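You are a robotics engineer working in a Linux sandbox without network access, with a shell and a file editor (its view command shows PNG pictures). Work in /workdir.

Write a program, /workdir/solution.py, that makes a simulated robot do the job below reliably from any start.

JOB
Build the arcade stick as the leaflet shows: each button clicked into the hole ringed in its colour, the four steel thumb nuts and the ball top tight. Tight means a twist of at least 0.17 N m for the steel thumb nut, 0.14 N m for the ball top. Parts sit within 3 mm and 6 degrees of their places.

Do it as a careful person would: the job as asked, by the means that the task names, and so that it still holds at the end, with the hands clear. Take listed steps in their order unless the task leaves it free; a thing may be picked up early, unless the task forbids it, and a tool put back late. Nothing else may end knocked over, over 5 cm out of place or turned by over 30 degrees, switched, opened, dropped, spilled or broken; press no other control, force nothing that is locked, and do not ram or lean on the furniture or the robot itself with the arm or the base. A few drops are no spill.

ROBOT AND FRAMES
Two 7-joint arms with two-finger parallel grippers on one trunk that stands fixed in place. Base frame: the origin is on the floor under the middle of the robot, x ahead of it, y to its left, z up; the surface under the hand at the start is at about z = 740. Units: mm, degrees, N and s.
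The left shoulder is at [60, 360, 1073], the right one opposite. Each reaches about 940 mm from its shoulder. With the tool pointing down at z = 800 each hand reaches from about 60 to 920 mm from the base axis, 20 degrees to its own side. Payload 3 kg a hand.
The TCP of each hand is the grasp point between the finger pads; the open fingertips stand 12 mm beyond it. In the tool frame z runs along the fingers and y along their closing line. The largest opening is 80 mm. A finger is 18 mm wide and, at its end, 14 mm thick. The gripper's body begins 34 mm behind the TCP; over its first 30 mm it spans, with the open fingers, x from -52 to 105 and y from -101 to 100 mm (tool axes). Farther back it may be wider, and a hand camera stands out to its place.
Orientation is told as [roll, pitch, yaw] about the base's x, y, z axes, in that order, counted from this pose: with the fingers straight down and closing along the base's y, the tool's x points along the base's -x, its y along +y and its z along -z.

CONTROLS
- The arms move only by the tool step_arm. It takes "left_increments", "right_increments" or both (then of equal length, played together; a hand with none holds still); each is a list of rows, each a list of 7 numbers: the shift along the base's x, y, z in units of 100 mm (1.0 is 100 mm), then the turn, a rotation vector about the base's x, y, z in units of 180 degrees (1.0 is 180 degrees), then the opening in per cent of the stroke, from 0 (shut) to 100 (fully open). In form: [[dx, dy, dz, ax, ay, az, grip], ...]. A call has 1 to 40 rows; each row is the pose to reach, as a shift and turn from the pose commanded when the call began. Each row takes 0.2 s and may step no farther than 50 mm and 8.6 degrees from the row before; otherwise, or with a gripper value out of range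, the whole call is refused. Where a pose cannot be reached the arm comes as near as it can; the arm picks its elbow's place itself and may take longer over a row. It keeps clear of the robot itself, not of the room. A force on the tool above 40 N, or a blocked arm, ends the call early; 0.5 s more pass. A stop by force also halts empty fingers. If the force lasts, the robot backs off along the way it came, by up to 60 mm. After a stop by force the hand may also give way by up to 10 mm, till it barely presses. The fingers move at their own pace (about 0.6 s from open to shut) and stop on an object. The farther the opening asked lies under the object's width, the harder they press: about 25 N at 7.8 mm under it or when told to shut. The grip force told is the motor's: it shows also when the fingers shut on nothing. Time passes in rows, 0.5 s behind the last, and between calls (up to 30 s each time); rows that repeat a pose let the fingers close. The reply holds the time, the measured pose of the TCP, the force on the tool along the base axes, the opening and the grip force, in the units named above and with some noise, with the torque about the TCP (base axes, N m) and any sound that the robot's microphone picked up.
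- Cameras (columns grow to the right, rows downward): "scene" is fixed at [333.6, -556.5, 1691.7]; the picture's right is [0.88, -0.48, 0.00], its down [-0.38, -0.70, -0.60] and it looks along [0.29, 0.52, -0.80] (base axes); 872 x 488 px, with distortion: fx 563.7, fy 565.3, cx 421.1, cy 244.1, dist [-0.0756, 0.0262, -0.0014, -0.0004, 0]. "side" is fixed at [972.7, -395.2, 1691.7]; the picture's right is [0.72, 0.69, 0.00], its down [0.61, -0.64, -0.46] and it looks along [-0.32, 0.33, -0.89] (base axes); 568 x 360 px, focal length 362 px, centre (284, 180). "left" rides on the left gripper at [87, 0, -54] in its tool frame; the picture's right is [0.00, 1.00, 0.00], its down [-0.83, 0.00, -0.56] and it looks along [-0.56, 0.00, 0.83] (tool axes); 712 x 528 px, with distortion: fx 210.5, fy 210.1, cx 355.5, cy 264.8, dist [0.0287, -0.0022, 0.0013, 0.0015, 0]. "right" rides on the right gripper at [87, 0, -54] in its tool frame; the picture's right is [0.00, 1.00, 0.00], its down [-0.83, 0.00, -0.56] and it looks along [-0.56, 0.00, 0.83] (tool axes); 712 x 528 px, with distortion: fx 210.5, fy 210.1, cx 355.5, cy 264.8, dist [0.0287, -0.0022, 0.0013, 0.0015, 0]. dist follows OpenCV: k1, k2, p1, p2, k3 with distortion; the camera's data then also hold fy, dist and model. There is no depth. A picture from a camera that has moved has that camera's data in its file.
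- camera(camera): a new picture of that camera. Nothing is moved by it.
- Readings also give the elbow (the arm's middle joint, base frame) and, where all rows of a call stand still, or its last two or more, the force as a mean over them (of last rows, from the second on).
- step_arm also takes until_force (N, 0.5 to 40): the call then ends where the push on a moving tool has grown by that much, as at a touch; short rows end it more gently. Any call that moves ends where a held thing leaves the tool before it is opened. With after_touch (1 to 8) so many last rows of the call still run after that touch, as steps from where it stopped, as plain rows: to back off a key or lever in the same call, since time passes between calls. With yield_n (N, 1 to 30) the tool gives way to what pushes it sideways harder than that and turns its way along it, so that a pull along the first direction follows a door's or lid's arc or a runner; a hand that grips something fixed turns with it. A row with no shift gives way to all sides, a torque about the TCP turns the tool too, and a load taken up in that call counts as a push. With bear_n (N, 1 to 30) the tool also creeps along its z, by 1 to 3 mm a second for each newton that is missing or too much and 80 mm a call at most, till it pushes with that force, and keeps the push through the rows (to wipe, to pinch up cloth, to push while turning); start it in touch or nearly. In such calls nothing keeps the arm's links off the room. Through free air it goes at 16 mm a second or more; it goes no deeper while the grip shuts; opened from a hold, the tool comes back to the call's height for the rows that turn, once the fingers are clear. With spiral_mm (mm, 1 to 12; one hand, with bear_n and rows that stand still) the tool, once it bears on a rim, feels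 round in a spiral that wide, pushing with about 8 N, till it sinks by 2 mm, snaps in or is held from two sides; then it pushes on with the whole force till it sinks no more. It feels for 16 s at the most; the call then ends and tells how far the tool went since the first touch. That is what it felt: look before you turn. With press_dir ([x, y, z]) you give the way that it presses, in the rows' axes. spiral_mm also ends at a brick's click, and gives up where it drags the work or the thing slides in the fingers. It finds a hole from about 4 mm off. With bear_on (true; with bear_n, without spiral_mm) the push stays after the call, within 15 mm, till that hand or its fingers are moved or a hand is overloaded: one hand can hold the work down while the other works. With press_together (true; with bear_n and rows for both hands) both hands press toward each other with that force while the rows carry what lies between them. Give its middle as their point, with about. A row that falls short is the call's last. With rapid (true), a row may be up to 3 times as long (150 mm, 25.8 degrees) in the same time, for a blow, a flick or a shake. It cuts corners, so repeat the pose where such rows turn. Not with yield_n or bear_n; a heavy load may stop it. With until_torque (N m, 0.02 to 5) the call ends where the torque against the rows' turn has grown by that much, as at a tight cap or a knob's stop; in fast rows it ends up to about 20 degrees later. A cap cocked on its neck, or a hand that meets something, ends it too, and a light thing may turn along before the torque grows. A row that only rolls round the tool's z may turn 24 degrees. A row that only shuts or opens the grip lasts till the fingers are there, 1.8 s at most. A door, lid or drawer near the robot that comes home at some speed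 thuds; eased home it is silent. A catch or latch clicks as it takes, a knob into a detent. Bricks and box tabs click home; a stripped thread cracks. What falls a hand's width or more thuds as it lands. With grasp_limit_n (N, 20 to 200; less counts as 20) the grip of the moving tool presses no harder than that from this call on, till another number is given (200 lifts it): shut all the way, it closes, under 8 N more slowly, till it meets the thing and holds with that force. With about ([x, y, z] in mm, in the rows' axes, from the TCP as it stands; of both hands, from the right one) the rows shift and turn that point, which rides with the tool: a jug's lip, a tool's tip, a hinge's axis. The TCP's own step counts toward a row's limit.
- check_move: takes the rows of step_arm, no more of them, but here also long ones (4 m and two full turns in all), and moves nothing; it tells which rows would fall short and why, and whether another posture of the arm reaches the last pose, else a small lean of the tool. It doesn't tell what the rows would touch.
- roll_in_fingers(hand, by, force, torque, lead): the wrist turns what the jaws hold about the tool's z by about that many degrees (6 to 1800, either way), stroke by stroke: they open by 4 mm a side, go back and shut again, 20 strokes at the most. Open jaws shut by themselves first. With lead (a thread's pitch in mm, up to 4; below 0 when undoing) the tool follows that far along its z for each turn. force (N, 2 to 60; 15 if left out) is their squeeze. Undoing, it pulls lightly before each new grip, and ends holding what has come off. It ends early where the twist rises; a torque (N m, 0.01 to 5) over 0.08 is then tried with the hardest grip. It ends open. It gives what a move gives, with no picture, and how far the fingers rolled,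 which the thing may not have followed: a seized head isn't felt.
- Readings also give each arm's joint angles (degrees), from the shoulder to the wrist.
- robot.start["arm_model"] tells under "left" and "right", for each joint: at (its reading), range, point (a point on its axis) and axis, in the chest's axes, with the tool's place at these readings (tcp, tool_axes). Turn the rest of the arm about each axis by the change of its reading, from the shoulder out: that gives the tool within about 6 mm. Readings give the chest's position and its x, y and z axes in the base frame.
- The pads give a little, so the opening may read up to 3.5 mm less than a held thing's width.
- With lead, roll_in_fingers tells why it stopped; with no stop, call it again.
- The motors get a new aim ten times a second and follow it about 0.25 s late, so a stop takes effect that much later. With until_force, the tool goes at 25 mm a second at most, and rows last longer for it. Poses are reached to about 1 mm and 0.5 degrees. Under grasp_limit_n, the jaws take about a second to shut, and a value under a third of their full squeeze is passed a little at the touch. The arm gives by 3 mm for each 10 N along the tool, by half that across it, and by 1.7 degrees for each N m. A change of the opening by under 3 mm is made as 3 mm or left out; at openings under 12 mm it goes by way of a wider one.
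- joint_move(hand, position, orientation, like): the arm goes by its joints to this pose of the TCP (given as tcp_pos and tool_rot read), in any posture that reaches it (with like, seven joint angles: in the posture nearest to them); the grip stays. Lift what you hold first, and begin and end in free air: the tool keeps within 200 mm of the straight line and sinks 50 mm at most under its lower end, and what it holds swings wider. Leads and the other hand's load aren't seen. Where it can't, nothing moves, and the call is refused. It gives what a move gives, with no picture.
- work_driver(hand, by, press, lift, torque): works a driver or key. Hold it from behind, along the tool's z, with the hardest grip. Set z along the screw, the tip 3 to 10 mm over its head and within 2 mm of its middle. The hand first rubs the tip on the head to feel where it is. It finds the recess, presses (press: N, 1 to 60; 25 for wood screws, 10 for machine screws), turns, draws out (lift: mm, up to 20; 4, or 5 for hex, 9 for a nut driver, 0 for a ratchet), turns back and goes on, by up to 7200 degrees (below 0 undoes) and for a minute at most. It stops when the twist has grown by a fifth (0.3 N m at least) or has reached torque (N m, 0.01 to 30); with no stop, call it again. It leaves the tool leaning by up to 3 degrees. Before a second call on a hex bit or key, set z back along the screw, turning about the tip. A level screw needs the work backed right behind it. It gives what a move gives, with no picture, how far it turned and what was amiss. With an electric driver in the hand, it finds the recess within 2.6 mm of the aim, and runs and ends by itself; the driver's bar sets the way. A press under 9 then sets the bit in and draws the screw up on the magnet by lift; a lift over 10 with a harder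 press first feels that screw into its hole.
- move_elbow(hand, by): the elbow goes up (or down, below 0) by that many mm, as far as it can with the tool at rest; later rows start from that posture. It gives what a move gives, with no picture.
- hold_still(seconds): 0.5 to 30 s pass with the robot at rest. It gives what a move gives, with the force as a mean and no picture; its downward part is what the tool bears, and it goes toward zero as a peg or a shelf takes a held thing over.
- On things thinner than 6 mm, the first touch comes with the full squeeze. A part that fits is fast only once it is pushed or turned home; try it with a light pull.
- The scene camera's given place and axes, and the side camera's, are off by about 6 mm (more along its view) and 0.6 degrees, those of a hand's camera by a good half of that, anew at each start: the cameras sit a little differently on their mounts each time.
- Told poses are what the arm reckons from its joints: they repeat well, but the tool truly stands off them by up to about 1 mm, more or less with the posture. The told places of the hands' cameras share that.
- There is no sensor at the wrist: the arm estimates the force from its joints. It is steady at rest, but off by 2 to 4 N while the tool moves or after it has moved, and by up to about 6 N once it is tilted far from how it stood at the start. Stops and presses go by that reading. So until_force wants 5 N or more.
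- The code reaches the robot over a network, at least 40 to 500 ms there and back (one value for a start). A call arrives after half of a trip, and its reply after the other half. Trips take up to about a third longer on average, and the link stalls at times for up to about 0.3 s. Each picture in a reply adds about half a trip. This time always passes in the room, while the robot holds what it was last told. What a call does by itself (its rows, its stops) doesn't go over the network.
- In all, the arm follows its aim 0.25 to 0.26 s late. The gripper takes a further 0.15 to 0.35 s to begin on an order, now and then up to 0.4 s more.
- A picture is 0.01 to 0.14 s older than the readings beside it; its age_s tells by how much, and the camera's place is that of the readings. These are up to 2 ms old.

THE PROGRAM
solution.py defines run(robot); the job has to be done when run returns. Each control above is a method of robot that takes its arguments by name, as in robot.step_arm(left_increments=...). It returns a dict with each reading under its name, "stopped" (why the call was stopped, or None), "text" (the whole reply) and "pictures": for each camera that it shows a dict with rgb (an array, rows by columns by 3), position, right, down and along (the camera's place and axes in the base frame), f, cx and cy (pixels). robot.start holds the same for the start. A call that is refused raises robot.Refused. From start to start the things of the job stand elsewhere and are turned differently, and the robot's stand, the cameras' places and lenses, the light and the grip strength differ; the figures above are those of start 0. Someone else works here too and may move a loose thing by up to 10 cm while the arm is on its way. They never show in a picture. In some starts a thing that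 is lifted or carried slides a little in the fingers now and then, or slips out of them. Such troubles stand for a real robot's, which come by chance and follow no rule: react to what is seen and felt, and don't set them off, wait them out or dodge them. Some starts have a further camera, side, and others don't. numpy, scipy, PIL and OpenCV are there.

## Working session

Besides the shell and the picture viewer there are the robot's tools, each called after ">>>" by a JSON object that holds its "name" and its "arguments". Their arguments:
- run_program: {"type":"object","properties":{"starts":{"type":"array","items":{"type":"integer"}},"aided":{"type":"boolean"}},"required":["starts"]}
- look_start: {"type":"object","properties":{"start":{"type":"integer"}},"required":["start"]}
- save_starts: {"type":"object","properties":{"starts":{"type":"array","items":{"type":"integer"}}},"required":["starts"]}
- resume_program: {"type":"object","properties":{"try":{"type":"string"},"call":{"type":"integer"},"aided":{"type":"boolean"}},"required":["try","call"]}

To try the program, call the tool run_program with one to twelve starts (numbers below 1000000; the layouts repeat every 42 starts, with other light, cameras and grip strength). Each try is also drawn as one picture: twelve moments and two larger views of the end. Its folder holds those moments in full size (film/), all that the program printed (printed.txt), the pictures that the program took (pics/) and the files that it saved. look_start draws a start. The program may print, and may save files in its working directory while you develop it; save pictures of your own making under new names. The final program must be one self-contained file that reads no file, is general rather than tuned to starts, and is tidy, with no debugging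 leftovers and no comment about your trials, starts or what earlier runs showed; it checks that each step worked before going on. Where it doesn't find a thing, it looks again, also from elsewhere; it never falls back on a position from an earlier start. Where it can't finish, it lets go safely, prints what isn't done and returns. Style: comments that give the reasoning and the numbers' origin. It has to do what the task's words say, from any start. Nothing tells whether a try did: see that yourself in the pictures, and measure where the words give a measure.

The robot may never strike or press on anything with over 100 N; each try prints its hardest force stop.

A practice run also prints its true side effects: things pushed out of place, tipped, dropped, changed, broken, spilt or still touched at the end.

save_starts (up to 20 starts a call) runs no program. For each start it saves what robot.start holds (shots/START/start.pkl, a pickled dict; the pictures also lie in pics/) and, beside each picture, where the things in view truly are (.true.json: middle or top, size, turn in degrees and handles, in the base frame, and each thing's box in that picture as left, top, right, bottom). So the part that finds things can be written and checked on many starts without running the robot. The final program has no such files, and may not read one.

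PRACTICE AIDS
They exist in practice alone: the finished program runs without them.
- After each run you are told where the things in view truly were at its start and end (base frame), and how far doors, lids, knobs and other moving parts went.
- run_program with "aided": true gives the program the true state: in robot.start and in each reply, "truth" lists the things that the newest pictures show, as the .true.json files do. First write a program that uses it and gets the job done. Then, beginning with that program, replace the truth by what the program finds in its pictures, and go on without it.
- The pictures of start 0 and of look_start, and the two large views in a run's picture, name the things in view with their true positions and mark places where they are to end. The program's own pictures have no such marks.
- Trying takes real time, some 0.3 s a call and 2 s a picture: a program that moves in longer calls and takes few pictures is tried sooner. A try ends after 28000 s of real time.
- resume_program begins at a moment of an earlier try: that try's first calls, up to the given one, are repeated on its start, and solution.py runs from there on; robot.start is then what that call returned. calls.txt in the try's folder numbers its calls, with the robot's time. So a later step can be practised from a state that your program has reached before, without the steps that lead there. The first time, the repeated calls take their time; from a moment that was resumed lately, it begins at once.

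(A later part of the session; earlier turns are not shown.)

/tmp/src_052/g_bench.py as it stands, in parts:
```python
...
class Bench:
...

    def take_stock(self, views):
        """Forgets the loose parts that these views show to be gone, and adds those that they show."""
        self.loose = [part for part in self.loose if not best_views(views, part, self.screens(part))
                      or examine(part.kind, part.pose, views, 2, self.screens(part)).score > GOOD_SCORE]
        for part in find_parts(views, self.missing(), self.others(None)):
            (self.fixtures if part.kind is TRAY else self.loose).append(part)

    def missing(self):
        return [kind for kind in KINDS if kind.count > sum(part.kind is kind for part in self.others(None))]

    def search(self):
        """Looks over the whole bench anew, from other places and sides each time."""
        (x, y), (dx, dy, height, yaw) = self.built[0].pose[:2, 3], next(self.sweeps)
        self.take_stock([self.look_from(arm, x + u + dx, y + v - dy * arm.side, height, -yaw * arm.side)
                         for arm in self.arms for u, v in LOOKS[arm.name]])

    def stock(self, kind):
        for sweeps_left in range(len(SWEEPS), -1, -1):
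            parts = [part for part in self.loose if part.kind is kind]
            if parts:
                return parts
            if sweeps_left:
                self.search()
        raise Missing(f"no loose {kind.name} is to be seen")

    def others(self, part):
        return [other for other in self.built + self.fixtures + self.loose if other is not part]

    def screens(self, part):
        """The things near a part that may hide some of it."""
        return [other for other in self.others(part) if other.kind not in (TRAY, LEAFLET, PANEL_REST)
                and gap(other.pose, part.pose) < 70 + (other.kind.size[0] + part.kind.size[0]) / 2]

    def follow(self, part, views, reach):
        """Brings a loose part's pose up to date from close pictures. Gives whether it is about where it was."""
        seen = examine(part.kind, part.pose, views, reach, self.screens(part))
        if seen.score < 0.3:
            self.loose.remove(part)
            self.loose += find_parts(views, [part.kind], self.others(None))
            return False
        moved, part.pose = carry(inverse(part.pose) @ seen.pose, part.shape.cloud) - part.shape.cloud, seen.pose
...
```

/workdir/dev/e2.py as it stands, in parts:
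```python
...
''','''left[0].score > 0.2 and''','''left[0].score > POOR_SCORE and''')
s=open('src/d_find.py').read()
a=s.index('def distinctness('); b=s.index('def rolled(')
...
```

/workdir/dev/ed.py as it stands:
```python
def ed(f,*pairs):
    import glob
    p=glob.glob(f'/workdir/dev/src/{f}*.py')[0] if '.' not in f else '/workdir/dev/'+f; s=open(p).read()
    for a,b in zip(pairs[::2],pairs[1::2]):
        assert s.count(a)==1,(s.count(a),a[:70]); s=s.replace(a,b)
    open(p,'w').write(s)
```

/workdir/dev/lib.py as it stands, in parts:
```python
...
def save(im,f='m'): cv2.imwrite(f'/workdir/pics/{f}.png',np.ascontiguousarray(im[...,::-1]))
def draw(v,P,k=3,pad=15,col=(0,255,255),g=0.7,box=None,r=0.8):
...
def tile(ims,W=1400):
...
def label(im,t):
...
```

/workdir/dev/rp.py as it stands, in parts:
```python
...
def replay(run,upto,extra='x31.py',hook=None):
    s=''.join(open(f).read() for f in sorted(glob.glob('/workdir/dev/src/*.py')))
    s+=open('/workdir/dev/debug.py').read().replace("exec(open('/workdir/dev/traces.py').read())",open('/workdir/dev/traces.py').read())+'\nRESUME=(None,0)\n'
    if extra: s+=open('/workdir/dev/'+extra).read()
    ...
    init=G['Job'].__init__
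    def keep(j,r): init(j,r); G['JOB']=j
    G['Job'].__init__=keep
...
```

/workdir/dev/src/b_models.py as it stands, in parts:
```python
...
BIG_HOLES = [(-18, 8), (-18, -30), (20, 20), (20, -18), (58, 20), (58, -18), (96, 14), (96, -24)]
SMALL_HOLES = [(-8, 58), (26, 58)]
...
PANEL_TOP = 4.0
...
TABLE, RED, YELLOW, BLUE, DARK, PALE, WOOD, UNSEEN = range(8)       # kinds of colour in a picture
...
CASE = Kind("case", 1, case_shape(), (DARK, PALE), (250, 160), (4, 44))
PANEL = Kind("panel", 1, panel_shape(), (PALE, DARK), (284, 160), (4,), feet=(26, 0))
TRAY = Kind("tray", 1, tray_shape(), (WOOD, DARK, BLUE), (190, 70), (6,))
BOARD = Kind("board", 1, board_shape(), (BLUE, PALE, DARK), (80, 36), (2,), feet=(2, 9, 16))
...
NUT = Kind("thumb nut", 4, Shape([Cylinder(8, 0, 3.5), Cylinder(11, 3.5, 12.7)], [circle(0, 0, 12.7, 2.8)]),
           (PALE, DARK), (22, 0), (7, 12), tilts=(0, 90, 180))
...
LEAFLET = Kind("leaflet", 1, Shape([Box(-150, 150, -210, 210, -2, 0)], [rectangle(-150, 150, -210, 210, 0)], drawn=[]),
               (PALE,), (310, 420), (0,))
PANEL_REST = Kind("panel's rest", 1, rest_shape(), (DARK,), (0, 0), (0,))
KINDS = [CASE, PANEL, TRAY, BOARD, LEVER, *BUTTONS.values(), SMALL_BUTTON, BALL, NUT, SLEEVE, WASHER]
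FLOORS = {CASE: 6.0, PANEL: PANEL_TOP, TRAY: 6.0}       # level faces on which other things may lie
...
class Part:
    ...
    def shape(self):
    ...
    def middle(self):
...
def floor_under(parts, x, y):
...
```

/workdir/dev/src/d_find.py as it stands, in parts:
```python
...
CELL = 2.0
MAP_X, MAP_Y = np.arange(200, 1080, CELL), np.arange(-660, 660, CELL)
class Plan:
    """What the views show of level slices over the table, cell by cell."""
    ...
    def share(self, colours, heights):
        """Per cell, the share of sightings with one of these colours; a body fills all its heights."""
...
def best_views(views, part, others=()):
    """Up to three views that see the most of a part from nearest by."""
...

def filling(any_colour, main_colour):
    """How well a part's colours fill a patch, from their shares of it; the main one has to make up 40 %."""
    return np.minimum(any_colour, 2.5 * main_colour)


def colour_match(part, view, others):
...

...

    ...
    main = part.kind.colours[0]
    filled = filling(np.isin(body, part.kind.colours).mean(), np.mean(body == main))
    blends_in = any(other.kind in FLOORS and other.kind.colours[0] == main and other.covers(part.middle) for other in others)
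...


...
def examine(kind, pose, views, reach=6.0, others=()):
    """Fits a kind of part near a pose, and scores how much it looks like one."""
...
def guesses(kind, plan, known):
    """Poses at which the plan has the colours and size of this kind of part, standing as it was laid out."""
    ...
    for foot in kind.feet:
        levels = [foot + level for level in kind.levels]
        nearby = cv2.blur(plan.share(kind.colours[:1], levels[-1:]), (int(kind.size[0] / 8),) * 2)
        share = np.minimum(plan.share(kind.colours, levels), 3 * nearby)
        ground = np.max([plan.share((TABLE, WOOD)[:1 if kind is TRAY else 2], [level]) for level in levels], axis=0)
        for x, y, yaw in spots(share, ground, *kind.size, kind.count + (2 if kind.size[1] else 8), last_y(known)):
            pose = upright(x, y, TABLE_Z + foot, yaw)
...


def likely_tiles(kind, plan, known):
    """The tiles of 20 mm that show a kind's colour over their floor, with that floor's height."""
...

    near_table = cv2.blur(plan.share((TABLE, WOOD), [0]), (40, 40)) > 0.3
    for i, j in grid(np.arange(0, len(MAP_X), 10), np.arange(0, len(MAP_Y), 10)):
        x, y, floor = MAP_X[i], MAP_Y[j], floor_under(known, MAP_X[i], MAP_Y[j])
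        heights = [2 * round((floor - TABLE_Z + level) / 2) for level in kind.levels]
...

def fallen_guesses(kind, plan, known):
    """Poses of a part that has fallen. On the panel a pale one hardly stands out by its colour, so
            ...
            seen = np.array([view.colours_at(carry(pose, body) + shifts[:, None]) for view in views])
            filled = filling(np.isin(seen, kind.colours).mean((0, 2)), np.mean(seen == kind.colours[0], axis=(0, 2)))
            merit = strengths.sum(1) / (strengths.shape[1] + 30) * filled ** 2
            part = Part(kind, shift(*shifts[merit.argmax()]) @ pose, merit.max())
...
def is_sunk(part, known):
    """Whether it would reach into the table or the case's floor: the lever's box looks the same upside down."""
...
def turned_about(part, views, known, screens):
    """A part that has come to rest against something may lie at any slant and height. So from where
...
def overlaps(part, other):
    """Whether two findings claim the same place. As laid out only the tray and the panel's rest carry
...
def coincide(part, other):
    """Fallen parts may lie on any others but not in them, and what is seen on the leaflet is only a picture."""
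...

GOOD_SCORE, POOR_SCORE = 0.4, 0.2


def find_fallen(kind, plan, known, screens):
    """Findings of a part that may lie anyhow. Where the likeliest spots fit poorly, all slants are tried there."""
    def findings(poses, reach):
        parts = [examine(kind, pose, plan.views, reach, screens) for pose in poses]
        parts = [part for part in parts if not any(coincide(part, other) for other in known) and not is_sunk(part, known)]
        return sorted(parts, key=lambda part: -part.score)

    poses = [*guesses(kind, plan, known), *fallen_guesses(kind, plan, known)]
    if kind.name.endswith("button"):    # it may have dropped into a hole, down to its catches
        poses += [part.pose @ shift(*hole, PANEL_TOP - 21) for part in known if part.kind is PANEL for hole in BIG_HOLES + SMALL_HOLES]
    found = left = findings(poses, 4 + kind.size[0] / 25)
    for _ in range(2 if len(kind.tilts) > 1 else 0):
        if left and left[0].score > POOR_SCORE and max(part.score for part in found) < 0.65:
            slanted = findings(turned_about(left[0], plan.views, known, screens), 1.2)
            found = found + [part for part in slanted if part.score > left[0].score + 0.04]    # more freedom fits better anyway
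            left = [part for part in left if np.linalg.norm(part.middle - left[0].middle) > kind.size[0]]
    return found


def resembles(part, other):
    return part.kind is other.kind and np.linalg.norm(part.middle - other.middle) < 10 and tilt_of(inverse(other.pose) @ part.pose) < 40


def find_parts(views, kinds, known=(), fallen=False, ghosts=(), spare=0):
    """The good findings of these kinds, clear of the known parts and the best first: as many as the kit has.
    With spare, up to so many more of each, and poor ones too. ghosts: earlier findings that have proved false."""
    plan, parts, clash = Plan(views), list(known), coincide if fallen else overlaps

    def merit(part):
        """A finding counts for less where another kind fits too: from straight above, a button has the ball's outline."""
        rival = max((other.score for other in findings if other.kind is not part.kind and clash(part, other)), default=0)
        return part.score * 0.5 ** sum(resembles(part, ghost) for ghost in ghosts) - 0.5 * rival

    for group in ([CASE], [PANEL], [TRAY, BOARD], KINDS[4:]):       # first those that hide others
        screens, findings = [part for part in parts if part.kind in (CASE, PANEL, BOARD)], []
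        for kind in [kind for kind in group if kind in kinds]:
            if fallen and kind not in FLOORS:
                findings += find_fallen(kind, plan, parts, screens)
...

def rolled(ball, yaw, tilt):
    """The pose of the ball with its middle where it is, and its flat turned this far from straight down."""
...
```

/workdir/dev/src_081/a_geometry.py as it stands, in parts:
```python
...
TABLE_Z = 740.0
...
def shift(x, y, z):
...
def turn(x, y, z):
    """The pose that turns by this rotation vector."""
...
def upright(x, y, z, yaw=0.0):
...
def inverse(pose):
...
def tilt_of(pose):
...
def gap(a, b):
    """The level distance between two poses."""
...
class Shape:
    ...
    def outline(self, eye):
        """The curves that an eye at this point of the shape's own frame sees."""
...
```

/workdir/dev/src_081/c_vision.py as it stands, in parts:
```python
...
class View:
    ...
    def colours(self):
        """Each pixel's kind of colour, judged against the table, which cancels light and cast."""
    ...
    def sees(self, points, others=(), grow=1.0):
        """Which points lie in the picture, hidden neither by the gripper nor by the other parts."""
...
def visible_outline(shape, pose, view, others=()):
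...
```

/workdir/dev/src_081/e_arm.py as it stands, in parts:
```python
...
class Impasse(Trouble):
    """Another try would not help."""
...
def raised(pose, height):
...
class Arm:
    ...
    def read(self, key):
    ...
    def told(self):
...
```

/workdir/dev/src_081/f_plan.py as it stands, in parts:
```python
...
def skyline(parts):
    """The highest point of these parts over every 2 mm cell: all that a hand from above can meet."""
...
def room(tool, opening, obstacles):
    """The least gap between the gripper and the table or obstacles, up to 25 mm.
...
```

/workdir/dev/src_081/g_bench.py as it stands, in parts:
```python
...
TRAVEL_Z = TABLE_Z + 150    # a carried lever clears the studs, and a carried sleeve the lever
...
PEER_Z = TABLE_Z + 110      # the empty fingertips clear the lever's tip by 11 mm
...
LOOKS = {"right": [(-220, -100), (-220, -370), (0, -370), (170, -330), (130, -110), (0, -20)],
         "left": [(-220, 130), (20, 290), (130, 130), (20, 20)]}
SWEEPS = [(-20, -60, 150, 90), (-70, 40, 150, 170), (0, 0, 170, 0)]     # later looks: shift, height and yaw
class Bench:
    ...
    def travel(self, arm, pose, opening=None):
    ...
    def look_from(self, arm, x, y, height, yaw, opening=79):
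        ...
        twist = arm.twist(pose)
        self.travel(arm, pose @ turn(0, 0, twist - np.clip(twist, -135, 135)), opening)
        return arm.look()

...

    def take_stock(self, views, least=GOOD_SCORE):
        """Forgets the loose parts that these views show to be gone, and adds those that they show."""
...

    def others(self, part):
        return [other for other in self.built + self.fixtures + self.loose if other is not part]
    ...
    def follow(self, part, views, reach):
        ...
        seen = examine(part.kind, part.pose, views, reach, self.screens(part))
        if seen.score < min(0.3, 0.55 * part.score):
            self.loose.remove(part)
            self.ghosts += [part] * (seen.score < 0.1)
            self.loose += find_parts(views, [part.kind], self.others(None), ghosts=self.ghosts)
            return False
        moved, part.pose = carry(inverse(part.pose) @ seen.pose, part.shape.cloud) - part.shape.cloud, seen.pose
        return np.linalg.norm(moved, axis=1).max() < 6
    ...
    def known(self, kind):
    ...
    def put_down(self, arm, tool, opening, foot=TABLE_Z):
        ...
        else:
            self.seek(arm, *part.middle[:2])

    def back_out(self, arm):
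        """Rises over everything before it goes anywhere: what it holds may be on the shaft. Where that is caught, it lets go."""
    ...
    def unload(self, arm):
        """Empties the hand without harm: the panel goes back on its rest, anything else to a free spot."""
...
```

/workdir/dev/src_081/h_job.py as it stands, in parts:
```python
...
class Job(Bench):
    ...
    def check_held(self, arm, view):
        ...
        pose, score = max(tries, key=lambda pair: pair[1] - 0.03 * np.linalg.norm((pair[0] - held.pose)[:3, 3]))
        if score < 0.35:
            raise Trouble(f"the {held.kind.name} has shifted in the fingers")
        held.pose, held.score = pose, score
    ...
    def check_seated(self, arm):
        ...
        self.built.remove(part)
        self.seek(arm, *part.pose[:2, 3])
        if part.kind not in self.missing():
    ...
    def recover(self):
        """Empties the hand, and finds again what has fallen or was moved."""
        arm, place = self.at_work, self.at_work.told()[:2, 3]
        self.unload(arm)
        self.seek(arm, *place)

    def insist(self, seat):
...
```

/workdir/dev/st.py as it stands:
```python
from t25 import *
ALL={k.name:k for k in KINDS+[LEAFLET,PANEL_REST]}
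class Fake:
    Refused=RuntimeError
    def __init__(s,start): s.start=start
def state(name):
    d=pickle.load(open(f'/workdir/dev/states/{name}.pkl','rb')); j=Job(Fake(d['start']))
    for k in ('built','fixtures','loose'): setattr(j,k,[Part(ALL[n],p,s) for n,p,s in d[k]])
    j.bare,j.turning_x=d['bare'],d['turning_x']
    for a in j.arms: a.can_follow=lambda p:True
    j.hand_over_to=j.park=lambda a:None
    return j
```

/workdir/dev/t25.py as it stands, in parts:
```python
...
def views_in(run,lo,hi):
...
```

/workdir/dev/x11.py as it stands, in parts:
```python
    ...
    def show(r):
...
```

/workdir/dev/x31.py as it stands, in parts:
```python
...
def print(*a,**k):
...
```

```bash
cd /workdir/dev; sed -i "s#glob.glob('/workdir/dev/src/\*.py')#glob.glob('/workdir/dev/'+os.environ.get('SRC','src')+'/*.py')#" rp.py; (SRC=src_081 timeout 550 python3 rp.py 081_start114 413 plain > /tmp/rp114.txt 2>&1 &) ; sed -n 68,112p src/g_bench.py
```

```text
        return [tool_pose([*carry(case, stop), *(first + (last - first) * far / gone[-1])[3:]]) for stop, far in zip(stops, gone)]

    def way(self, arm, start, goal, laden=False):
        """Up, back from the leaflet and from the end of the reach, across with the hand about upright, out and down."""
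        ends = [at_height(end, max(end[2, 3], TRAVEL_Z)) for end in (start, goal)]
        inner = [straightened(end) if is_steep(end) else end for end in ends]
        reach = REACH - (14 if max(tilt_of(end @ DOWN) for end in inner) < 3 else 110)
        inner = [arm.drawn_in(shift(min(0, self.turning_x - end[0, 3]), 0, 0) @ end, reach) for end in inner]
        inner[1:1] = [arm.drawn_in(stop, reach) for stop in self.detour(arm, *inner)] if laden else []
        return [arm.drawn_in(ends[0], REACH), *inner, arm.drawn_in(ends[1], REACH), goal]

    def free_height(self, arm, tool, obstacles):
        """How high the TCP has to be to travel here. A load is kept low, so that it can't fall far."""
        if arm.held is None:
            return TRAVEL_Z
        load = carry(tool @ arm.held.pose, arm.held.shape.cloud)
        low, high = load.min(0), load.max(0)
        under = np.all((obstacles > low - 15)[:, :2] & (obstacles < high + 15)[:, :2], axis=1)
        z = tool[2, 3] - low[2] + obstacles[under, 2].max(initial=TABLE_Z + SMALL_PARTS) + 10
        while z < TRAVEL_Z and room(at_height(tool, z), arm.held_width + 2, obstacles) < 8:
            z += 8
        return min(z, TRAVEL_Z)

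    def route(self, arm, pose, opening):
        obstacles = skyline(self.others(None)) if arm.held else None
        climb = min(25, self.free_height(arm, arm.pose, obstacles) - arm.aim[2])
        if climb > 1:       # gently out from between things, with the fingers as they are
            arm.move(raised(arm.pose, climb), pace=8)
        arm.lift_elbow()
        way = self.way(arm, arm.pose, pose, arm.held is not None)
        if arm.held and max(arm.aim[2], pose[2, 3]) < PARKING_Z - 50:
            tools = [at_height(arm.pose, TRAVEL_Z)]
            tools += map(tool_pose, arm.rows_to(way[:-1], 24, arm.aim_for(tools[0])))
            heights = maximum_filter1d([self.free_height(arm, tool, obstacles) for tool in tools], 3)
            way = [*map(at_height, tools, heights), pose]
        arm.move(*way, opening=opening, pace=25 if arm.held else 40, rest=1)

    def peer(self, arm, tool, z, opening=None):
        """A picture from as nearly over a tool's pose as there is room: the camera rides 87 mm before the TCP."""
        obstacles, way = skyline(self.fixtures), unit(tool[:2, 0])
        for back in (87, 65, 45, 0):
            pose = at_height(shift(*-back * way, 0) @ tool, z)
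            if arm.held:
                pose = at_height(pose, max(z, self.free_height(arm, pose, skyline(self.others(None)))))
            if back == 0 or (arm.overreach(pose) < 0 and room(pose, 80, obstacles) > 8):
```

```bash
cd /workdir/dev; cat > e3.py <<'E'
from ed import ed
s=open('src/d_find.py').read()
a=s.index('GOOD_SCORE, POOR_SCORE'); b=s.index('def rolled(')
s=s[:a]+'''GOOD_SCORE, POOR_SCORE = 0.4, 0.2


def resembles(part, other):
    return part.kind is other.kind and np.linalg.norm(part.middle - other.middle) < 10 and tilt_of(inverse(other.pose) @ part.pose) < 40


def find_fallen(kind, plan, known, ghosts):
    """All findings of a part that may lie anyhow, the likeliest first. ghosts: earlier ones that have proved false."""
    screens = [part for part in known if part.kind in (CASE, PANEL, BOARD)]

    def belied(part):
        return sum(resembles(part, ghost) for ghost in ghosts)

    def ranked(parts):
        return sorted((part for part in parts if part.score > POOR_SCORE and belied(part) < 3 and not is_sunk(part, known)
                       and not any(coincide(part, other) for other in known)), key=lambda part: -part.score / 2 ** belied(part))

    poses = [*guesses(kind, plan, known), *fallen_guesses(kind, plan, known)]
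    if kind.name.endswith("button"):    # it may have dropped into a hole, down to its catches
        poses += [part.pose @ shift(*hole, PANEL_TOP - 21) for part in known if part.kind is PANEL for hole in BIG_HOLES + SMALL_HOLES]
    found = left = ranked(examine(kind, pose, plan.views, 4 + kind.size[0] / 25, screens) for pose in poses)
    for _ in range(2 if len(kind.tilts) > 1 else 0):    # where the likeliest spots fit poorly, all slants are tried there
        if left and found[0].score < 0.65:
            slanted = [examine(kind, pose, plan.views, 1.2, screens) for pose in turned_about(left[0], plan.views, known, screens)]
            found = ranked(found + [part for part in slanted if part.score > left[0].score + 0.04])     # more freedom fits better anyway
            left = [part for part in left if np.linalg.norm(part.middle - left[0].middle) > kind.size[0]]
    return found


def distinctness(part, findings):
    """A finding counts for less where another kind fits too: from straight above, a button has the ball's outline."""
    return part.score - 0.5 * max((other.score for other in findings if other.kind is not part.kind and overlaps(part, other)), default=0)


def find_parts(views, kinds, known=()):
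    """The best findings of these kinds as they were laid out, no more than the kit has, clear of the known parts."""
    plan, parts = Plan(views), list(known)

    def is_clear(part):
        return not any(overlaps(part, other) for other in parts)

    for group in ([CASE], [PANEL], [TRAY, BOARD], KINDS[4:]):       # first those that hide others
        screens = [part for part in parts if part.kind in (CASE, PANEL, BOARD)]
        findings = [examine(kind, pose, views, 4 + kind.size[0] / 25, screens) for kind in group if kind in kinds
                    for pose in guesses(kind, plan, parts) if is_clear(Part(kind, pose))]
        findings = [part for part in findings if part.score > GOOD_SCORE]
        for part in sorted(findings, key=lambda part: -distinctness(part, findings)):
            if sum(other.kind is part.kind for other in parts) < part.kind.count and is_clear(part):
                parts.append(part)
    return parts[len(known):]


'''+s[b:]
open('src/d_find.py','w').write(s)
s=open('src/g_bench.py').read()
a=s.index('    def take_stock('); b=s.index('    def others(')
s=s[:a]+'''    def take_stock(self, views):
        """Forgets the loose parts that these views show to be gone, and adds those that they show."""
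        for part in list(self.loose):
            screens, near = self.screens(part), [view for view in views if gap(view.camera, part.pose) < 180]
            if best_views(near, part, screens) and not examine(part.kind, part.pose, near, 3, screens).is_plain:
                self.loose.remove(part)
        kinds = self.missing() + [TRAY] * (not self.known(TRAY))
        fallen, plan = [kind for kind in kinds if self.upset and kind not in FLOORS], Plan(views)
        for part in find_parts(views, [kind for kind in kinds if kind not in fallen], self.others(None)):
            (self.fixtures if part.kind is TRAY else self.loose).append(part)
        for kind in fallen:
            self.verify(find_fallen(kind, plan, self.others(None), self.ghosts))

    def verify(self, findings):
        """Some pose of a part fits the panel's print or a shadow by chance, but not from other sides too.
        So the five likeliest spots are looked at anew, and the findings there are judged by that alone."""
        for _ in range(5):
            if not findings or findings[0].kind not in self.missing():
                return
            first = findings[0]
            alike = [part for part in findings if np.linalg.norm((part.middle - first.middle)[:2]) < 0.7 * first.kind.size[0]]
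            findings = [part for part in findings if part not in alike]
            views = self.look_round(*first.middle[:2], 128, (10, -100))
            seen = max((examine(part.kind, part.pose, views, 3, self.screens(part)) for part in alike[:8]), key=lambda part: part.score)
            (self.loose if seen.is_plain else self.ghosts).append(seen)

    def missing(self):
        return [kind for kind in KINDS if kind is not TRAY and kind.count > sum(part.kind is kind for part in self.others(None))]

    def look_round(self, x, y, height, yaws):
        arm = next(arm for arm in [self.at_work, *self.arms] if y * arm.side > -200)
        return [self.look_from(arm, min(x, self.turning_x), y, height, yaw * arm.side) for yaw in yaws]

    def seek(self, x, y):
        """Looks from three sides at a place where something may have fallen, and farther if it isn't there.
        What isn't found might be knocked over later, so the work waits for that."""
        self.upset = True
        self.take_stock(self.look_round(x, y, 140, (60, -45, -150)))
        for _ in range(2):
            if self.missing():
                self.search()

    def search(self):
        """Looks over the whole bench anew, from other places and sides each time."""
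        (x, y), (dx, dy, height, yaw) = self.built[0].pose[:2, 3], next(self.sweeps)
        self.take_stock([self.look_from(arm, x + u + dx, y + v - dy * arm.side, height, -yaw * arm.side)
                         for arm in self.arms for u, v in LOOKS[arm.name]])

    def stock(self, kind):
        """The loose parts of a kind. While there is none it searches."""
        for searches in itertools.count():
            parts = [part for part in self.loose if part.kind is kind]
            if parts:
                return parts
            if searches == len(SWEEPS):
                raise Impasse(f"no loose {kind.name} is to be seen")
            self.search()
            self.upset = True

'''+s[b:]
open('src/g_bench.py','w').write(s)
ed('g_bench','''        if seen.score < min(0.3, 0.55 * part.score):
            self.loose.remove(part)
            self.ghosts += [part] * (seen.score < 0.1)
            self.loose += find_parts(views, [part.kind], self.others(None), ghosts=self.ghosts)
            return False
''','''        if not seen.is_plain:
            self.loose.remove(part)
            self.ghosts.append(part)
            self.loose += find_parts(views, [part.kind], self.others(None))
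            if part.kind in self.missing():
                self.seek(*part.middle[:2])
            return False
''','self.seek(arm, *part.middle[:2])\n\n    def back_out','self.seek(*part.middle[:2])\n\n    def back_out')
ed('h_job','self.seek(arm, *part.pose[:2, 3])','self.seek(*part.pose[:2, 3])','''        arm, place = self.at_work, self.at_work.told()[:2, 3]
        self.unload(arm)
        self.seek(arm, *place)
''','''        place = self.at_work.told()[:2, 3]
        self.unload(self.at_work)
        self.seek(*place)
''','''        if score < 0.35:
''','''        if score < (0.35 if flat else 0.2):     # a small glossy part mirrors what is round it
''')
E
PYTHONPATH=. python3 e3.py; grep -n "seek(\|find_parts(\|\.score" src/*.py | cut -c1-170; cat /tmp/rp114.txt
```

```text
src/b_models.py:118:        return 0.7 * self.score + 0.3 * self.edges > 0.25
src/d_find.py:163:    part.score = part.edges * np.median([colour_match(part, view, others) for view in views])
src/d_find.py:239:    return [part.pose for found in tries.values() for part in sorted(found, key=lambda part: -part.score)[:1 + 20 // len(lies)]]
src/d_find.py:299:        return sorted((part for part in parts if part.score > POOR_SCORE and belied(part) < 3 and not is_sunk(part, known)
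src/d_find.py:300:                       and not any(coincide(part, other) for other in known)), key=lambda part: -part.score / 2 ** belied(part))
src/d_find.py:307:        if left and found[0].score < 0.65:
src/d_find.py:309:            found = ranked(found + [part for part in slanted if part.score > left[0].score + 0.04])     # more freedom fits better anyway
src/d_find.py:316:    return part.score - 0.5 * max((other.score for other in findings if other.kind is not part.kind and overlaps(part, other)), default=0)
src/d_find.py:319:def find_parts(views, kinds, known=()):
src/d_find.py:330:        findings = [part for part in findings if part.score > GOOD_SCORE]
src/g_bench.py:128:            found = find_parts(views, [CASE])
src/g_bench.py:165:        for part in find_parts(views, [kind for kind in kinds if kind not in fallen], self.others(None)):
src/g_bench.py:180:            seen = max((examine(part.kind, part.pose, views, 3, self.screens(part)) for part in alike[:8]), key=lambda part: part.score)
src/g_bench.py:190:    def seek(self, x, y):
src/g_bench.py:230:            self.loose += find_parts(views, [part.kind], self.others(None))
src/g_bench.py:232:                self.seek(*part.middle[:2])
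src/g_bench.py:368:        held.pose, held.score = fit(held.shape, held.pose, [view.from_tool()], spread, reach)
src/g_bench.py:385:            self.seek(*part.middle[:2])
src/h_job.py:106:        held.pose, held.score = pose, score
src/h_job.py:202:        self.seek(*part.pose[:2, 3])
src/h_job.py:247:        self.seek(*place)
```

```bash
cd /workdir/dev; sleep 45; cat /tmp/rp114.txt; cat > t66.py <<'E'
from st import *
import multiprocessing as mp
j=state('081_start114_413'); K=NUT; known=j.others(None)
sets=[(414,436),(440,464),(465,490),(496,519),(520,544)]
VV=[views_in('081_start114',a,b) for a,b in sets]
def one(i):
    t0=time.time(); F=find_fallen(K,Plan(VV[i]),known,[]); out=f'{sets[i]} {len(F)} {time.time()-t0:.0f}s'
    for _ in range(6):
        if not F: break
        f=F[0]; alike=[p for p in F if np.linalg.norm((p.middle-f.middle)[:2])<15]; F=[p for p in F if p not in alike]
        W=VV[(i+1)%len(sets)]
        s=max((examine(K,p.pose,best_views(W,p,j.screens(p))[:2],3,j.screens(p)) for p in alike[:8]),key=lambda p:p.score)
        out+=f'\n   {f.middle.round()} t{tilt_of(f.pose):.0f} {f.score:.2f} n{len(alike)} -> {s.score:.2f} e{s.edges:.2f} {s.is_plain}'
    return out
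with mp.Pool(2) as p:
    for r in p.imap(one,range(len(sets))): print(r,flush=True)
E
python3 t66.py
```

```text
thumb nut: the thumb nut has slipped out of the fingers
413 941s DONE end
(414, 436) 27 41s
   [ 447. -492.  749.] t79 0.32 n4 -> 0.14 e0.35 False
   [575. -29. 801.] t92 0.31 n9 -> 0.26 e0.48 True
   [528.   2. 800.] t89 0.29 n2 -> 0.29 e0.44 True
   [552.  47. 802.] t86 0.27 n1 -> 0.20 e0.34 False
   [650.  -9. 798.] t83 0.26 n5 -> 0.22 e0.29 False
   [609. -77. 806.] t84 0.24 n1 -> 0.01 e0.25 False
(440, 464) 23 33s
   [597.  -4. 799.] t93 0.32 n2 -> 0.23 e0.44 True
   [591. -31. 790.] t97 0.31 n12 -> 0.33 e0.48 True
   [ 477. -479.  754.] t60 0.30 n2 -> 0.40 e0.63 True
   [573. -30. 793.] t93 0.25 n3 -> 0.27 e0.54 True
   [555.  94. 798.] t109 0.22 n2 -> 0.40 e0.70 True
   [ 446. -488.  747.] t93 0.21 n1 -> 0.30 e0.49 True
(465, 490) 24 38s
   [ 546. -478.  759.] t63 0.41 n1 -> 0.00 e0.30 False
   [ 574. -481.  753.] t64 0.38 n2 -> 0.05 e0.35 False
   [547. 106. 800.] t96 0.34 n2 -> 0.08 e0.17 False
   [655. -27. 796.] t0 0.31 n6 -> 0.25 e0.33 True
   [586.  -2. 793.] t82 0.29 n2 -> 0.34 e0.55 True
   [1008.  204.  751.] t85 0.25 n4 -> 0.00 e0.11 False
(496, 519) 28 37s
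   [ 446. -493.  752.] t79 0.34 n3 -> 0.24 e0.43 True
   [651.  -9. 798.] t83 0.32 n6 -> 0.21 e0.27 False
   [578. -25. 798.] t167 0.28 n10 -> 0.24 e0.36 True
   [529. -32. 802.] t89 0.27 n1 -> 0.21 e0.31 False
   [530.  -2. 803.] t87 0.26 n3 -> 0.10 e0.24 False
   [ 810. -488.  756.] t89 0.23 n1 -> 0.04 e0.08 False
(520, 544) 24 32s
   [585. -28. 803.] t84 0.34 n14 -> 0.26 e0.45 True
   [ 490. -479.  752.] t122 0.33 n3 -> 0.00 e0.41 False
   [597.  -4. 800.] t94 0.33 n2 -> 0.23 e0.43 True
   [ 474. -479.  754.] t60 0.29 n1 -> 0.00 e0.20 False
   [557. 118. 801.] t76 0.26 n3 -> 0.27 e0.43 True
   [ 446. -487.  747.] t92 0.21 n1 -> 0.23 e0.42 True
```

```bash
cd /workdir/dev; cat > t67.py <<'E'
from st import *
j=state('081_start114_413'); K=NUT; known=j.others(None)
sets=[(414,436),(440,464),(465,490)]
V0=views_in('081_start114',272,281)
true=max((examine(K,upright(364,62,751,yaw)@turn(90,0,0)@shift(0,0,-7),V0,4) for yaw in range(0,360,20)),key=lambda p:p.score)
PAL=np.array([[200,200,170],[255,0,0],[255,255,0],[0,0,255],[0,0,0],[200,220,255],[180,120,40],[255,0,255]],np.uint8)
ims=[]
for a,b in sets:
    V=views_in('081_start114',a,b); plan=Plan(V)
    tiles=[t for t in likely_tiles(K,plan,known)]
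    s=examine(K,true.pose,V,4); B=best_views(V,true)
    i,k=int((true.middle[0]-MAP_X[0])/CELL),int((true.middle[1]-MAP_Y[0])/CELL)
    sh=[filling(*(cv2.blur(plan.share(c,[h]),(4,4)) for c in (K.colours,K.colours[:1])))[i-8:i+8,k-8:k+8].max().round(2) for h in (8,12,16,20)]
    print(len(tiles),sum(t[2]>750 for t in tiles),[t for t in tiles if abs(t[0]-362)<25 and abs(t[1]-62)<25],f'{s.score:.2f} e{s.edges:.2f}',[(v.call,int(np.linalg.norm(v.eye-true.middle))) for v in B],sh)
    for v in V:
        if v.sees(true.middle[None]).all() and np.linalg.norm(v.eye-true.middle)<400:
            pts=visible_outline(true.shape,true.pose,v)[0]; ims.append(label(draw(v,pts,k=4,pad=10,r=0.4),f'{v.call}'))
            w=copy.copy(v); w.rgb=PAL[v.colours]; ims.append(draw(w,pts,k=4,pad=10,r=0.4))
save(tile(ims))
E
python3 t67.py
```

```text
302 119 [(np.float64(360.0), np.float64(60.0), 740.0)] 0.29 e0.65 [(430, 294), (436, 327), (416, 369)] [np.float32(0.31), np.float32(0.72), np.float32(0.95), np.float32(0.97)]
206 117 [(np.float64(360.0), np.float64(60.0), 740.0)] 0.25 e0.84 [(458, 223), (444, 258), (455, 325)] [np.float32(0.49), np.float32(0.79), np.float32(0.98), np.float32(1.0)]
294 119 [(np.float64(360.0), np.float64(60.0), 740.0), (np.float64(360.0), np.float64(80.0), 740.0), (np.float64(380.0), np.float64(60.0), 740.0), (np.float64(380.0), np.float64(80.0), 740.0)] 0.43 e0.78 [(483, 243), (468, 278)] [np.float32(0.94), np.float32(1.0), np.float32(1.0), np.float32(1.0)]
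```

View /workdir/pics/m.png

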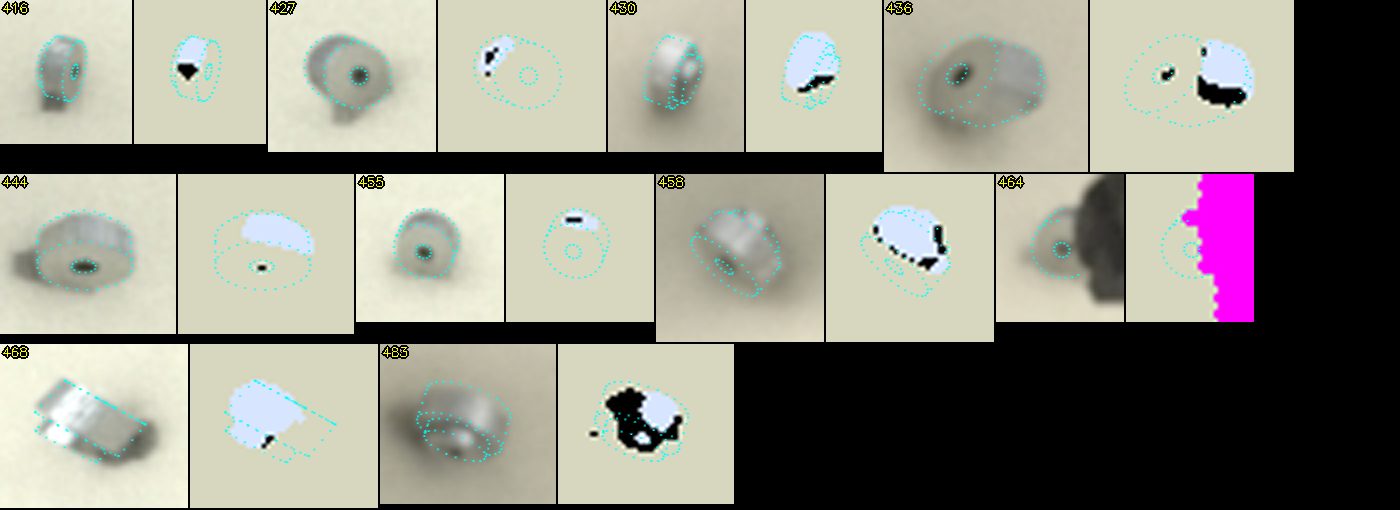

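```bash
cd /workdir/dev; cat > e4.py <<'E'
from ed import ed
ed('d_find','''def filling(any_colour, main_colour):
    """How well a part's colours fill a patch, from their shares of it; the main one has to make up 40 %."""
    return np.minimum(any_colour, 2.5 * main_colour)
''','''def filling(any_colour, main_colour, part=None):
    """How well a part's colours fill a patch, from their shares of it; the main one has to make up 40 %.
    Of a pale part that lies on its side, about half mirrors the table."""
    gain = 1.8 if part and part.kind.colours[0] == PALE and 45 < tilt_of(part.pose) < 135 else 1
    return np.minimum(gain * np.minimum(any_colour, 2.5 * main_colour), 1)
''','np.mean(body == main))','np.mean(body == main), part)',
'''            filled = filling(np.isin(seen, kind.colours).mean((0, 2)), np.mean(seen == kind.colours[0], axis=(0, 2)))
''','''            filled = filling(np.isin(seen, kind.colours).mean((0, 2)), (seen == kind.colours[0]).mean((0, 2)), Part(kind, pose))
''','''    near_table = cv2.blur(plan.share((TABLE, WOOD), [0]), (40, 40)) > 0.3
''','''    near_table = cv2.blur(plan.share((TABLE, WOOD), [0]), (40, 40)) > 0.3
    levels = kind.levels + (0.8 * kind.size[0],) * (len(kind.tilts) > 1)    # the last is for when it lies on its side
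''','for level in kind.levels]\n        if (near','for level in levels]\n        if (near')
ed('g_bench','''            views = self.look_round(*first.middle[:2], 128, (10, -100))
''','''            floor, size = floor_under(self.others(None), *first.middle[:2]), np.ptp(first.shape.cloud, axis=0).max()
            views = self.look_round(*first.middle[:2], floor - TABLE_Z + size + 40, (10, -100))
''','''        self.travel(arm, pose @ turn(0, 0, twist - np.clip(twist, -135, 135)), opening)
''','''        pose, obstacles = pose @ turn(0, 0, twist - np.clip(twist, -135, 135)), skyline(self.others(None))
        while pose[2, 3] < TRAVEL_Z - 10 and room(pose, opening, obstacles) < 10:
            pose = raised(pose, 8)
        self.travel(arm, pose, opening)
''')
E
PYTHONPATH=. python3 e4.py; sed -n '/^def skyline/,/^def best_lie/p' src/f_plan.py | head -60; python3 t66.py | grep -v "^   .* 0.2[0-9] n"
```

```text
def skyline(parts):
    """The highest point of these parts over every 2 mm cell: all that a hand from above can meet."""
    points = np.concatenate([carry(part.pose, part.shape.cloud) for part in parts])
    points = points[np.argsort(-points[:, 2])]
    return points[np.unique(np.round(points[:, :2] / 2) @ [1, 10000], return_index=True)[1]]


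def corners(tool, boxes):
    return carry(tool, np.concatenate([box.corners for box in boxes]))


def lowest(tool, boxes):
    return corners(tool, boxes)[:, 2].min()


def alike(pose, other):
    return gap(pose, other) < 25 and np.linalg.norm(rotvec_of(inverse(other) @ pose)) < 25


def room(tool, opening, obstacles):
    """The least gap between the gripper and the table or obstacles, up to 25 mm.

    The fingertips may come right down to what lies under them. The body is given 3 mm extra,
    since the things that it passes over are known less well.
    """
    fingers, local = finger_boxes(opening), carry(inverse(tool), obstacles)
    local = local[(local[:, 2] < TIP + 0.3) & (np.abs(local[:, :2]).max(1) < 131)]
    near = local[(np.abs(local[:, 0]) < 34) & (np.abs(local[:, 1]) < opening / 2 + 52)]
    high = local[local[:, 2] < -6]
    return min(*(box.distance(near).min(initial=25) for box in fingers),
               *(box.distance(high).min(initial=28) - 3 for box in HAND),
               lowest(tool, HAND) - TABLE_Z, 10 * (lowest(tool, fingers) - TABLE_Z + 0.5))


def pinch(cloud, tool):
    """What the fingers get hold of when they shut on a cloud of points with the tool about here.

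    Gives the tool centred on it, the width, and a flaw that is 0 for a square hold at the
    pads' middle and 3 or more where the thing might squirt out or be missed.
    """
    local = carry(inverse(tool), cloud)
    swept = local[(np.abs(local[:, 0]) < 10.5) & (local[:, 2] > -6.5) & (local[:, 2] < TIP + 1)]
    sure = swept[(np.abs(swept[:, 0]) < 7.5) & (swept[:, 2] > -3.5) & (swept[:, 2] < TIP - 2.5)]
    if len(sure) < 2 or np.ptp(sure[:, 1]) < 5:
        return tool, 0.0, math.inf
    low, high = sure[:, 1].min(), sure[:, 1].max()
    sides = [sure[np.abs(sure[:, 1] - face) < 1][:, ::2] for face in (low, high)]       # where each pad touches
    askew = np.linalg.norm(sides[0][:, None] - sides[1], axis=2).min() / (high - low)
    astray = max(np.linalg.norm(side.mean(0) - [0, 3]) for side in sides)
    flaw = 8 * askew + (np.ptp(swept[:, 1]) - (high - low)) + (astray / 5) ** 2
    return tool @ shift(0, (low + high) / 2, 0), high - low, flaw


# Which way is up in the tool's frame, for the leans and rolls with which a part may be put down.
UPS = np.array([turn(roll, 0, 0)[:3, :3] @ turn(0, lean, 0)[:3, :3] @ -UP
                for lean in range(-60, 61, 5) for roll in range(-20, 21, 5)])


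def best_lie(shape, hold, opening):
(414, 436) 36 39s
   [364.  62. 752.] t90 0.53 n1 -> 0.53 e0.70 True
   [577.  -2. 800.] t77 0.42 n9 -> 0.29 e0.39 True
   [579. -42. 802.] t95 0.39 n9 -> 0.27 e0.36 True
   [594. -54. 806.] t71 0.36 n3 -> 0.30 e0.43 True
   [588. -17. 800.] t65 0.33 n6 -> 0.31 e0.41 True
   [571. -65. 801.] t80 0.31 n2 -> 0.26 e0.35 True
(440, 464) 32 35s
   [365.  62. 751.] t82 0.46 n1 -> 0.70 e0.73 True
   [589.   2. 798.] t94 0.37 n9 -> 0.36 e0.48 True
   [ 487. -479.  751.] t122 0.35 n3 -> 0.36 e0.58 True
   [601.  -7. 794.] t92 0.35 n4 -> 0.36 e0.47 True
   [594. -52. 800.] t78 0.30 n5 -> 0.37 e0.49 True
(465, 490) 37 30s
   [364.  61. 749.] t89 0.67 n5 -> 0.38 e0.67 True
   [ 603. -480.  755.] t65 0.47 n2 -> 0.07 e0.32 False
   [581.   7. 796.] t78 0.41 n9 -> 0.39 e0.56 True
   [594.  -8. 791.] t99 0.41 n3 -> 0.40 e0.58 True
   [ 575. -482.  751.] t65 0.40 n2 -> 0.09 e0.36 False
   [589. -39. 800.] t90 0.39 n3 -> 0.26 e0.44 True
(496, 519) 35 31s
   [364.  62. 752.] t91 0.62 n1 -> 0.46 e0.70 True
   [595. -48. 809.] t72 0.41 n3 -> 0.28 e0.37 True
   [575. -36. 801.] t64 0.39 n11 -> 0.27 e0.37 True
   [584. -14. 799.] t73 0.38 n11 -> 0.27 e0.36 True
   [577.  -0. 802.] t103 0.37 n2 -> 0.33 e0.43 True
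   [598. -19. 799.] t92 0.32 n1 -> 0.26 e0.36 True
(520, 544) 26 29s
   [590.   4. 795.] t87 0.44 n8 -> 0.33 e0.45 True
   [ 492. -477.  754.] t122 0.35 n3 -> 0.06 e0.22 False
   [601.  -7. 795.] t93 0.31 n4 -> 0.39 e0.57 True
   [594. -56. 802.] t95 0.31 n3 -> 0.33 e0.43 True
```

```bash
cd /workdir/dev; cat > e5.py <<'E'
from ed import ed
ed('d_find','''    Of a pale part that lies on its side, about half mirrors the table."""
    gain = 1.8 if part and part.kind.colours[0] == PALE and 45 < tilt_of(part.pose) < 135 else 1
    return np.minimum(gain * np.minimum(any_colour, 2.5 * main_colour), 1)
''','''    Of a pale part that lies on its side on the table, about half mirrors the table."""
    mirrors = part and part.kind.colours[0] == PALE and 45 < tilt_of(part.pose) < 135 and part.middle[2] < TABLE_Z + 35
    return np.minimum((1.8 if mirrors else 1) * np.minimum(any_colour, 2.5 * main_colour), 1)
''')
ed('g_bench','''        pose, obstacles = pose @ turn(0, 0, twist - np.clip(twist, -135, 135)), skyline(self.others(None))
        while pose[2, 3] < TRAVEL_Z - 10 and room(pose, opening, obstacles) < 10:
''','''        pose = pose @ turn(0, 0, twist - np.clip(twist, -135, 135))
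        while pose[2, 3] < PEER_Z and room(pose, opening, skyline(self.others(None))) < 10:
''')
E
PYTHONPATH=. python3 e5.py; cat > ev.py <<'E'
from t25 import *
import multiprocessing as mp
ALL={k.name:k for k in KINDS+[LEAFLET,PANEL_REST]}
def load(pat='*'): return [e for f in sorted(glob.glob(f'sets/*.pkl')) for e in pickle.load(open(f,'rb')) if re.search(pat,f"{e['run']}:{e['call']}:{e['kind']}:t{e['truth'].get('tilt','?')}")]
def setup(e,which='seek'):
    c=e[which]; return ALL[e['kind']],views_in(e['run'],c[0],c[-1]),[Part(ALL[n],p) for n,p in e['known']]
def one(e):
    t0=time.time(); T=e['truth']; out=f"{e['run'][-4:]}:{e['call']} {e['kind'][:6]} true {T.get('c',np.zeros(0)).astype(int)} t{T.get('tilt')}"
    for which in ('seek',):
        K,V,known=setup(e,which)
        if K is PANEL: continue
        F=find_fallen(K,Plan(V),known,[])
        for _ in range(2):
            if not F: break
            f=F[0]; F=[p for p in F if np.linalg.norm((p.middle-f.middle)[:2])>=0.7*K.size[0]]
            out+=f' | {f.middle.round().astype(int)} t{tilt_of(f.pose):.0f} {f.score:.2f}'
    return out+f' {time.time()-t0:.0f}s'
if __name__=='__main__':
    with mp.Pool(2) as p:
        for r in p.imap(one,load(sys.argv[1])): print(r,flush=True)
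E
ls sets; timeout 560 python3 ev.py 'nut|white|lever'
```

```text
057_start2001.pkl
057_start2002.pkl
057_start2003.pkl
057_start2004.pkl
057_start2013.pkl
057_start2016.pkl
057_start2025.pkl
057_start2034.pkl
058_start1001.pkl
058_start1002.pkl
058_start1003.pkl
058_start1010.pkl
2001:128 lever true [722 168 780] t0 | [722 168 760] t0 0.63 | [629 255 769] t94 0.23 66s
2002:110 lever true [564 115 793] t18 | [575 338 812] t130 0.37 | [661 333 782] t130 0.29 37s
2003:453 lever true [772 139 780] t0 | [773 140 760] t0 0.59 | [636  24 774] t116 0.28 85s
2004:107 lever true [710  72 784] t8 | [711  68 764] t8 0.74 | [591 242 789] t0 0.27 64s
2004:131 lever true [624  71 792] t52 | [642  72 781] t53 0.52 | [658 212 811] t130 0.31 71s
2013:140 lever true [844  80 780] t0 | [844  80 760] t0 0.63 | [714 -55 774] t116 0.31 93s
2013:247 lever true [843  81 780] t0 | [843  80 760] t0 0.61 | [660 172 774] t121 0.34 84s
2013:415 lever true [551  95 780] t0 | [647 377 782] t130 0.62 | [552  95 760] t0 0.58 72s
2016:120 lever true [681  49 786] t0 | [682  49 767] t0 0.73 | [598 252 794] t122 0.30 62s
2025:138 lever true [735 209 780] t0 | [736 208 760] t1 0.65 | [674 321 770] t118 0.27 76s
2034:334 lever true [634 137 765] t115 | [653 134 775] t115 0.57 | [701 316 812] t130 0.31 75s
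1001:132 thumb  true [ 587 -220  746] t0 | [ 587 -220  747] t0 0.75 | [ 827 -140  749] t101 0.30 17s
1001:221 thumb  true [483  47 746] t0 | [483  47 748] t0 0.81 | [ 471 -143  747] t0 0.43 24s
1001:331 thumb  true [ 605 -110  746] t0 | [ 605 -109  747] t0 0.77 | [652  84 797] t100 0.37 17s
1001:467 thumb  true [ 585 -103  746] t0 | [ 585 -103  748] t0 0.73 | [534 -30 801] t90 0.41 21s
1001:695 white  true [495  -4 755] t180 | [495   0 756] t97 0.41 | [601   5 787] t0 0.30 30s
1002:138 thumb  true [ 558 -182  746] t0 | [ 559 -183  748] t0 0.74 | [790 -23 750] t150 0.49 24s
1002:212 thumb  true [545  31 746] t0 | [545  31 747] t0 0.89 | [ 492 -117  747] t0 0.41 20s
1002:284 thumb  true [ 572 -171  746] t0 | [ 573 -171  747] t0 0.71 | [615  29 804] t86 0.30 22s
1002:356 thumb  true [534  44 746] t0 | [534  44 747] t0 0.78 | [ 487 -113  747] t0 0.43 18s
1002:564 white  true [535 -50 755] t0 | [535 -50 758] t0 0.62 | [ 771 -122  758] t90 0.30 22s
1002:739 white  true [650  -5 808] t62 | [653  -4 810] t58 0.45 26s
1003:172 thumb  true [ 497 -130  746] t0 | [ 497 -130  747] t0 0.79 | [584 109 793] t164 0.34 21s
1003:338 thumb  true [497 -69 746] t0 | [497 -69 747] t0 0.81 | [653  25 794] t164 0.29 18s
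1003:442 thumb  true [364  38 746] t0 | [364  38 747] t0 0.79 | [ 596 -196  750] t99 0.43 16s
1003:531 thumb  true [497 -70 746] t0 | [497 -70 747] t0 0.76 | [642  23 798] t90 0.33 18s
1003:755 white  true [ 575 -174  755] t0 | [ 575 -174  757] t0 0.72 | [ 628 -395  754] t72 0.33 18s
```

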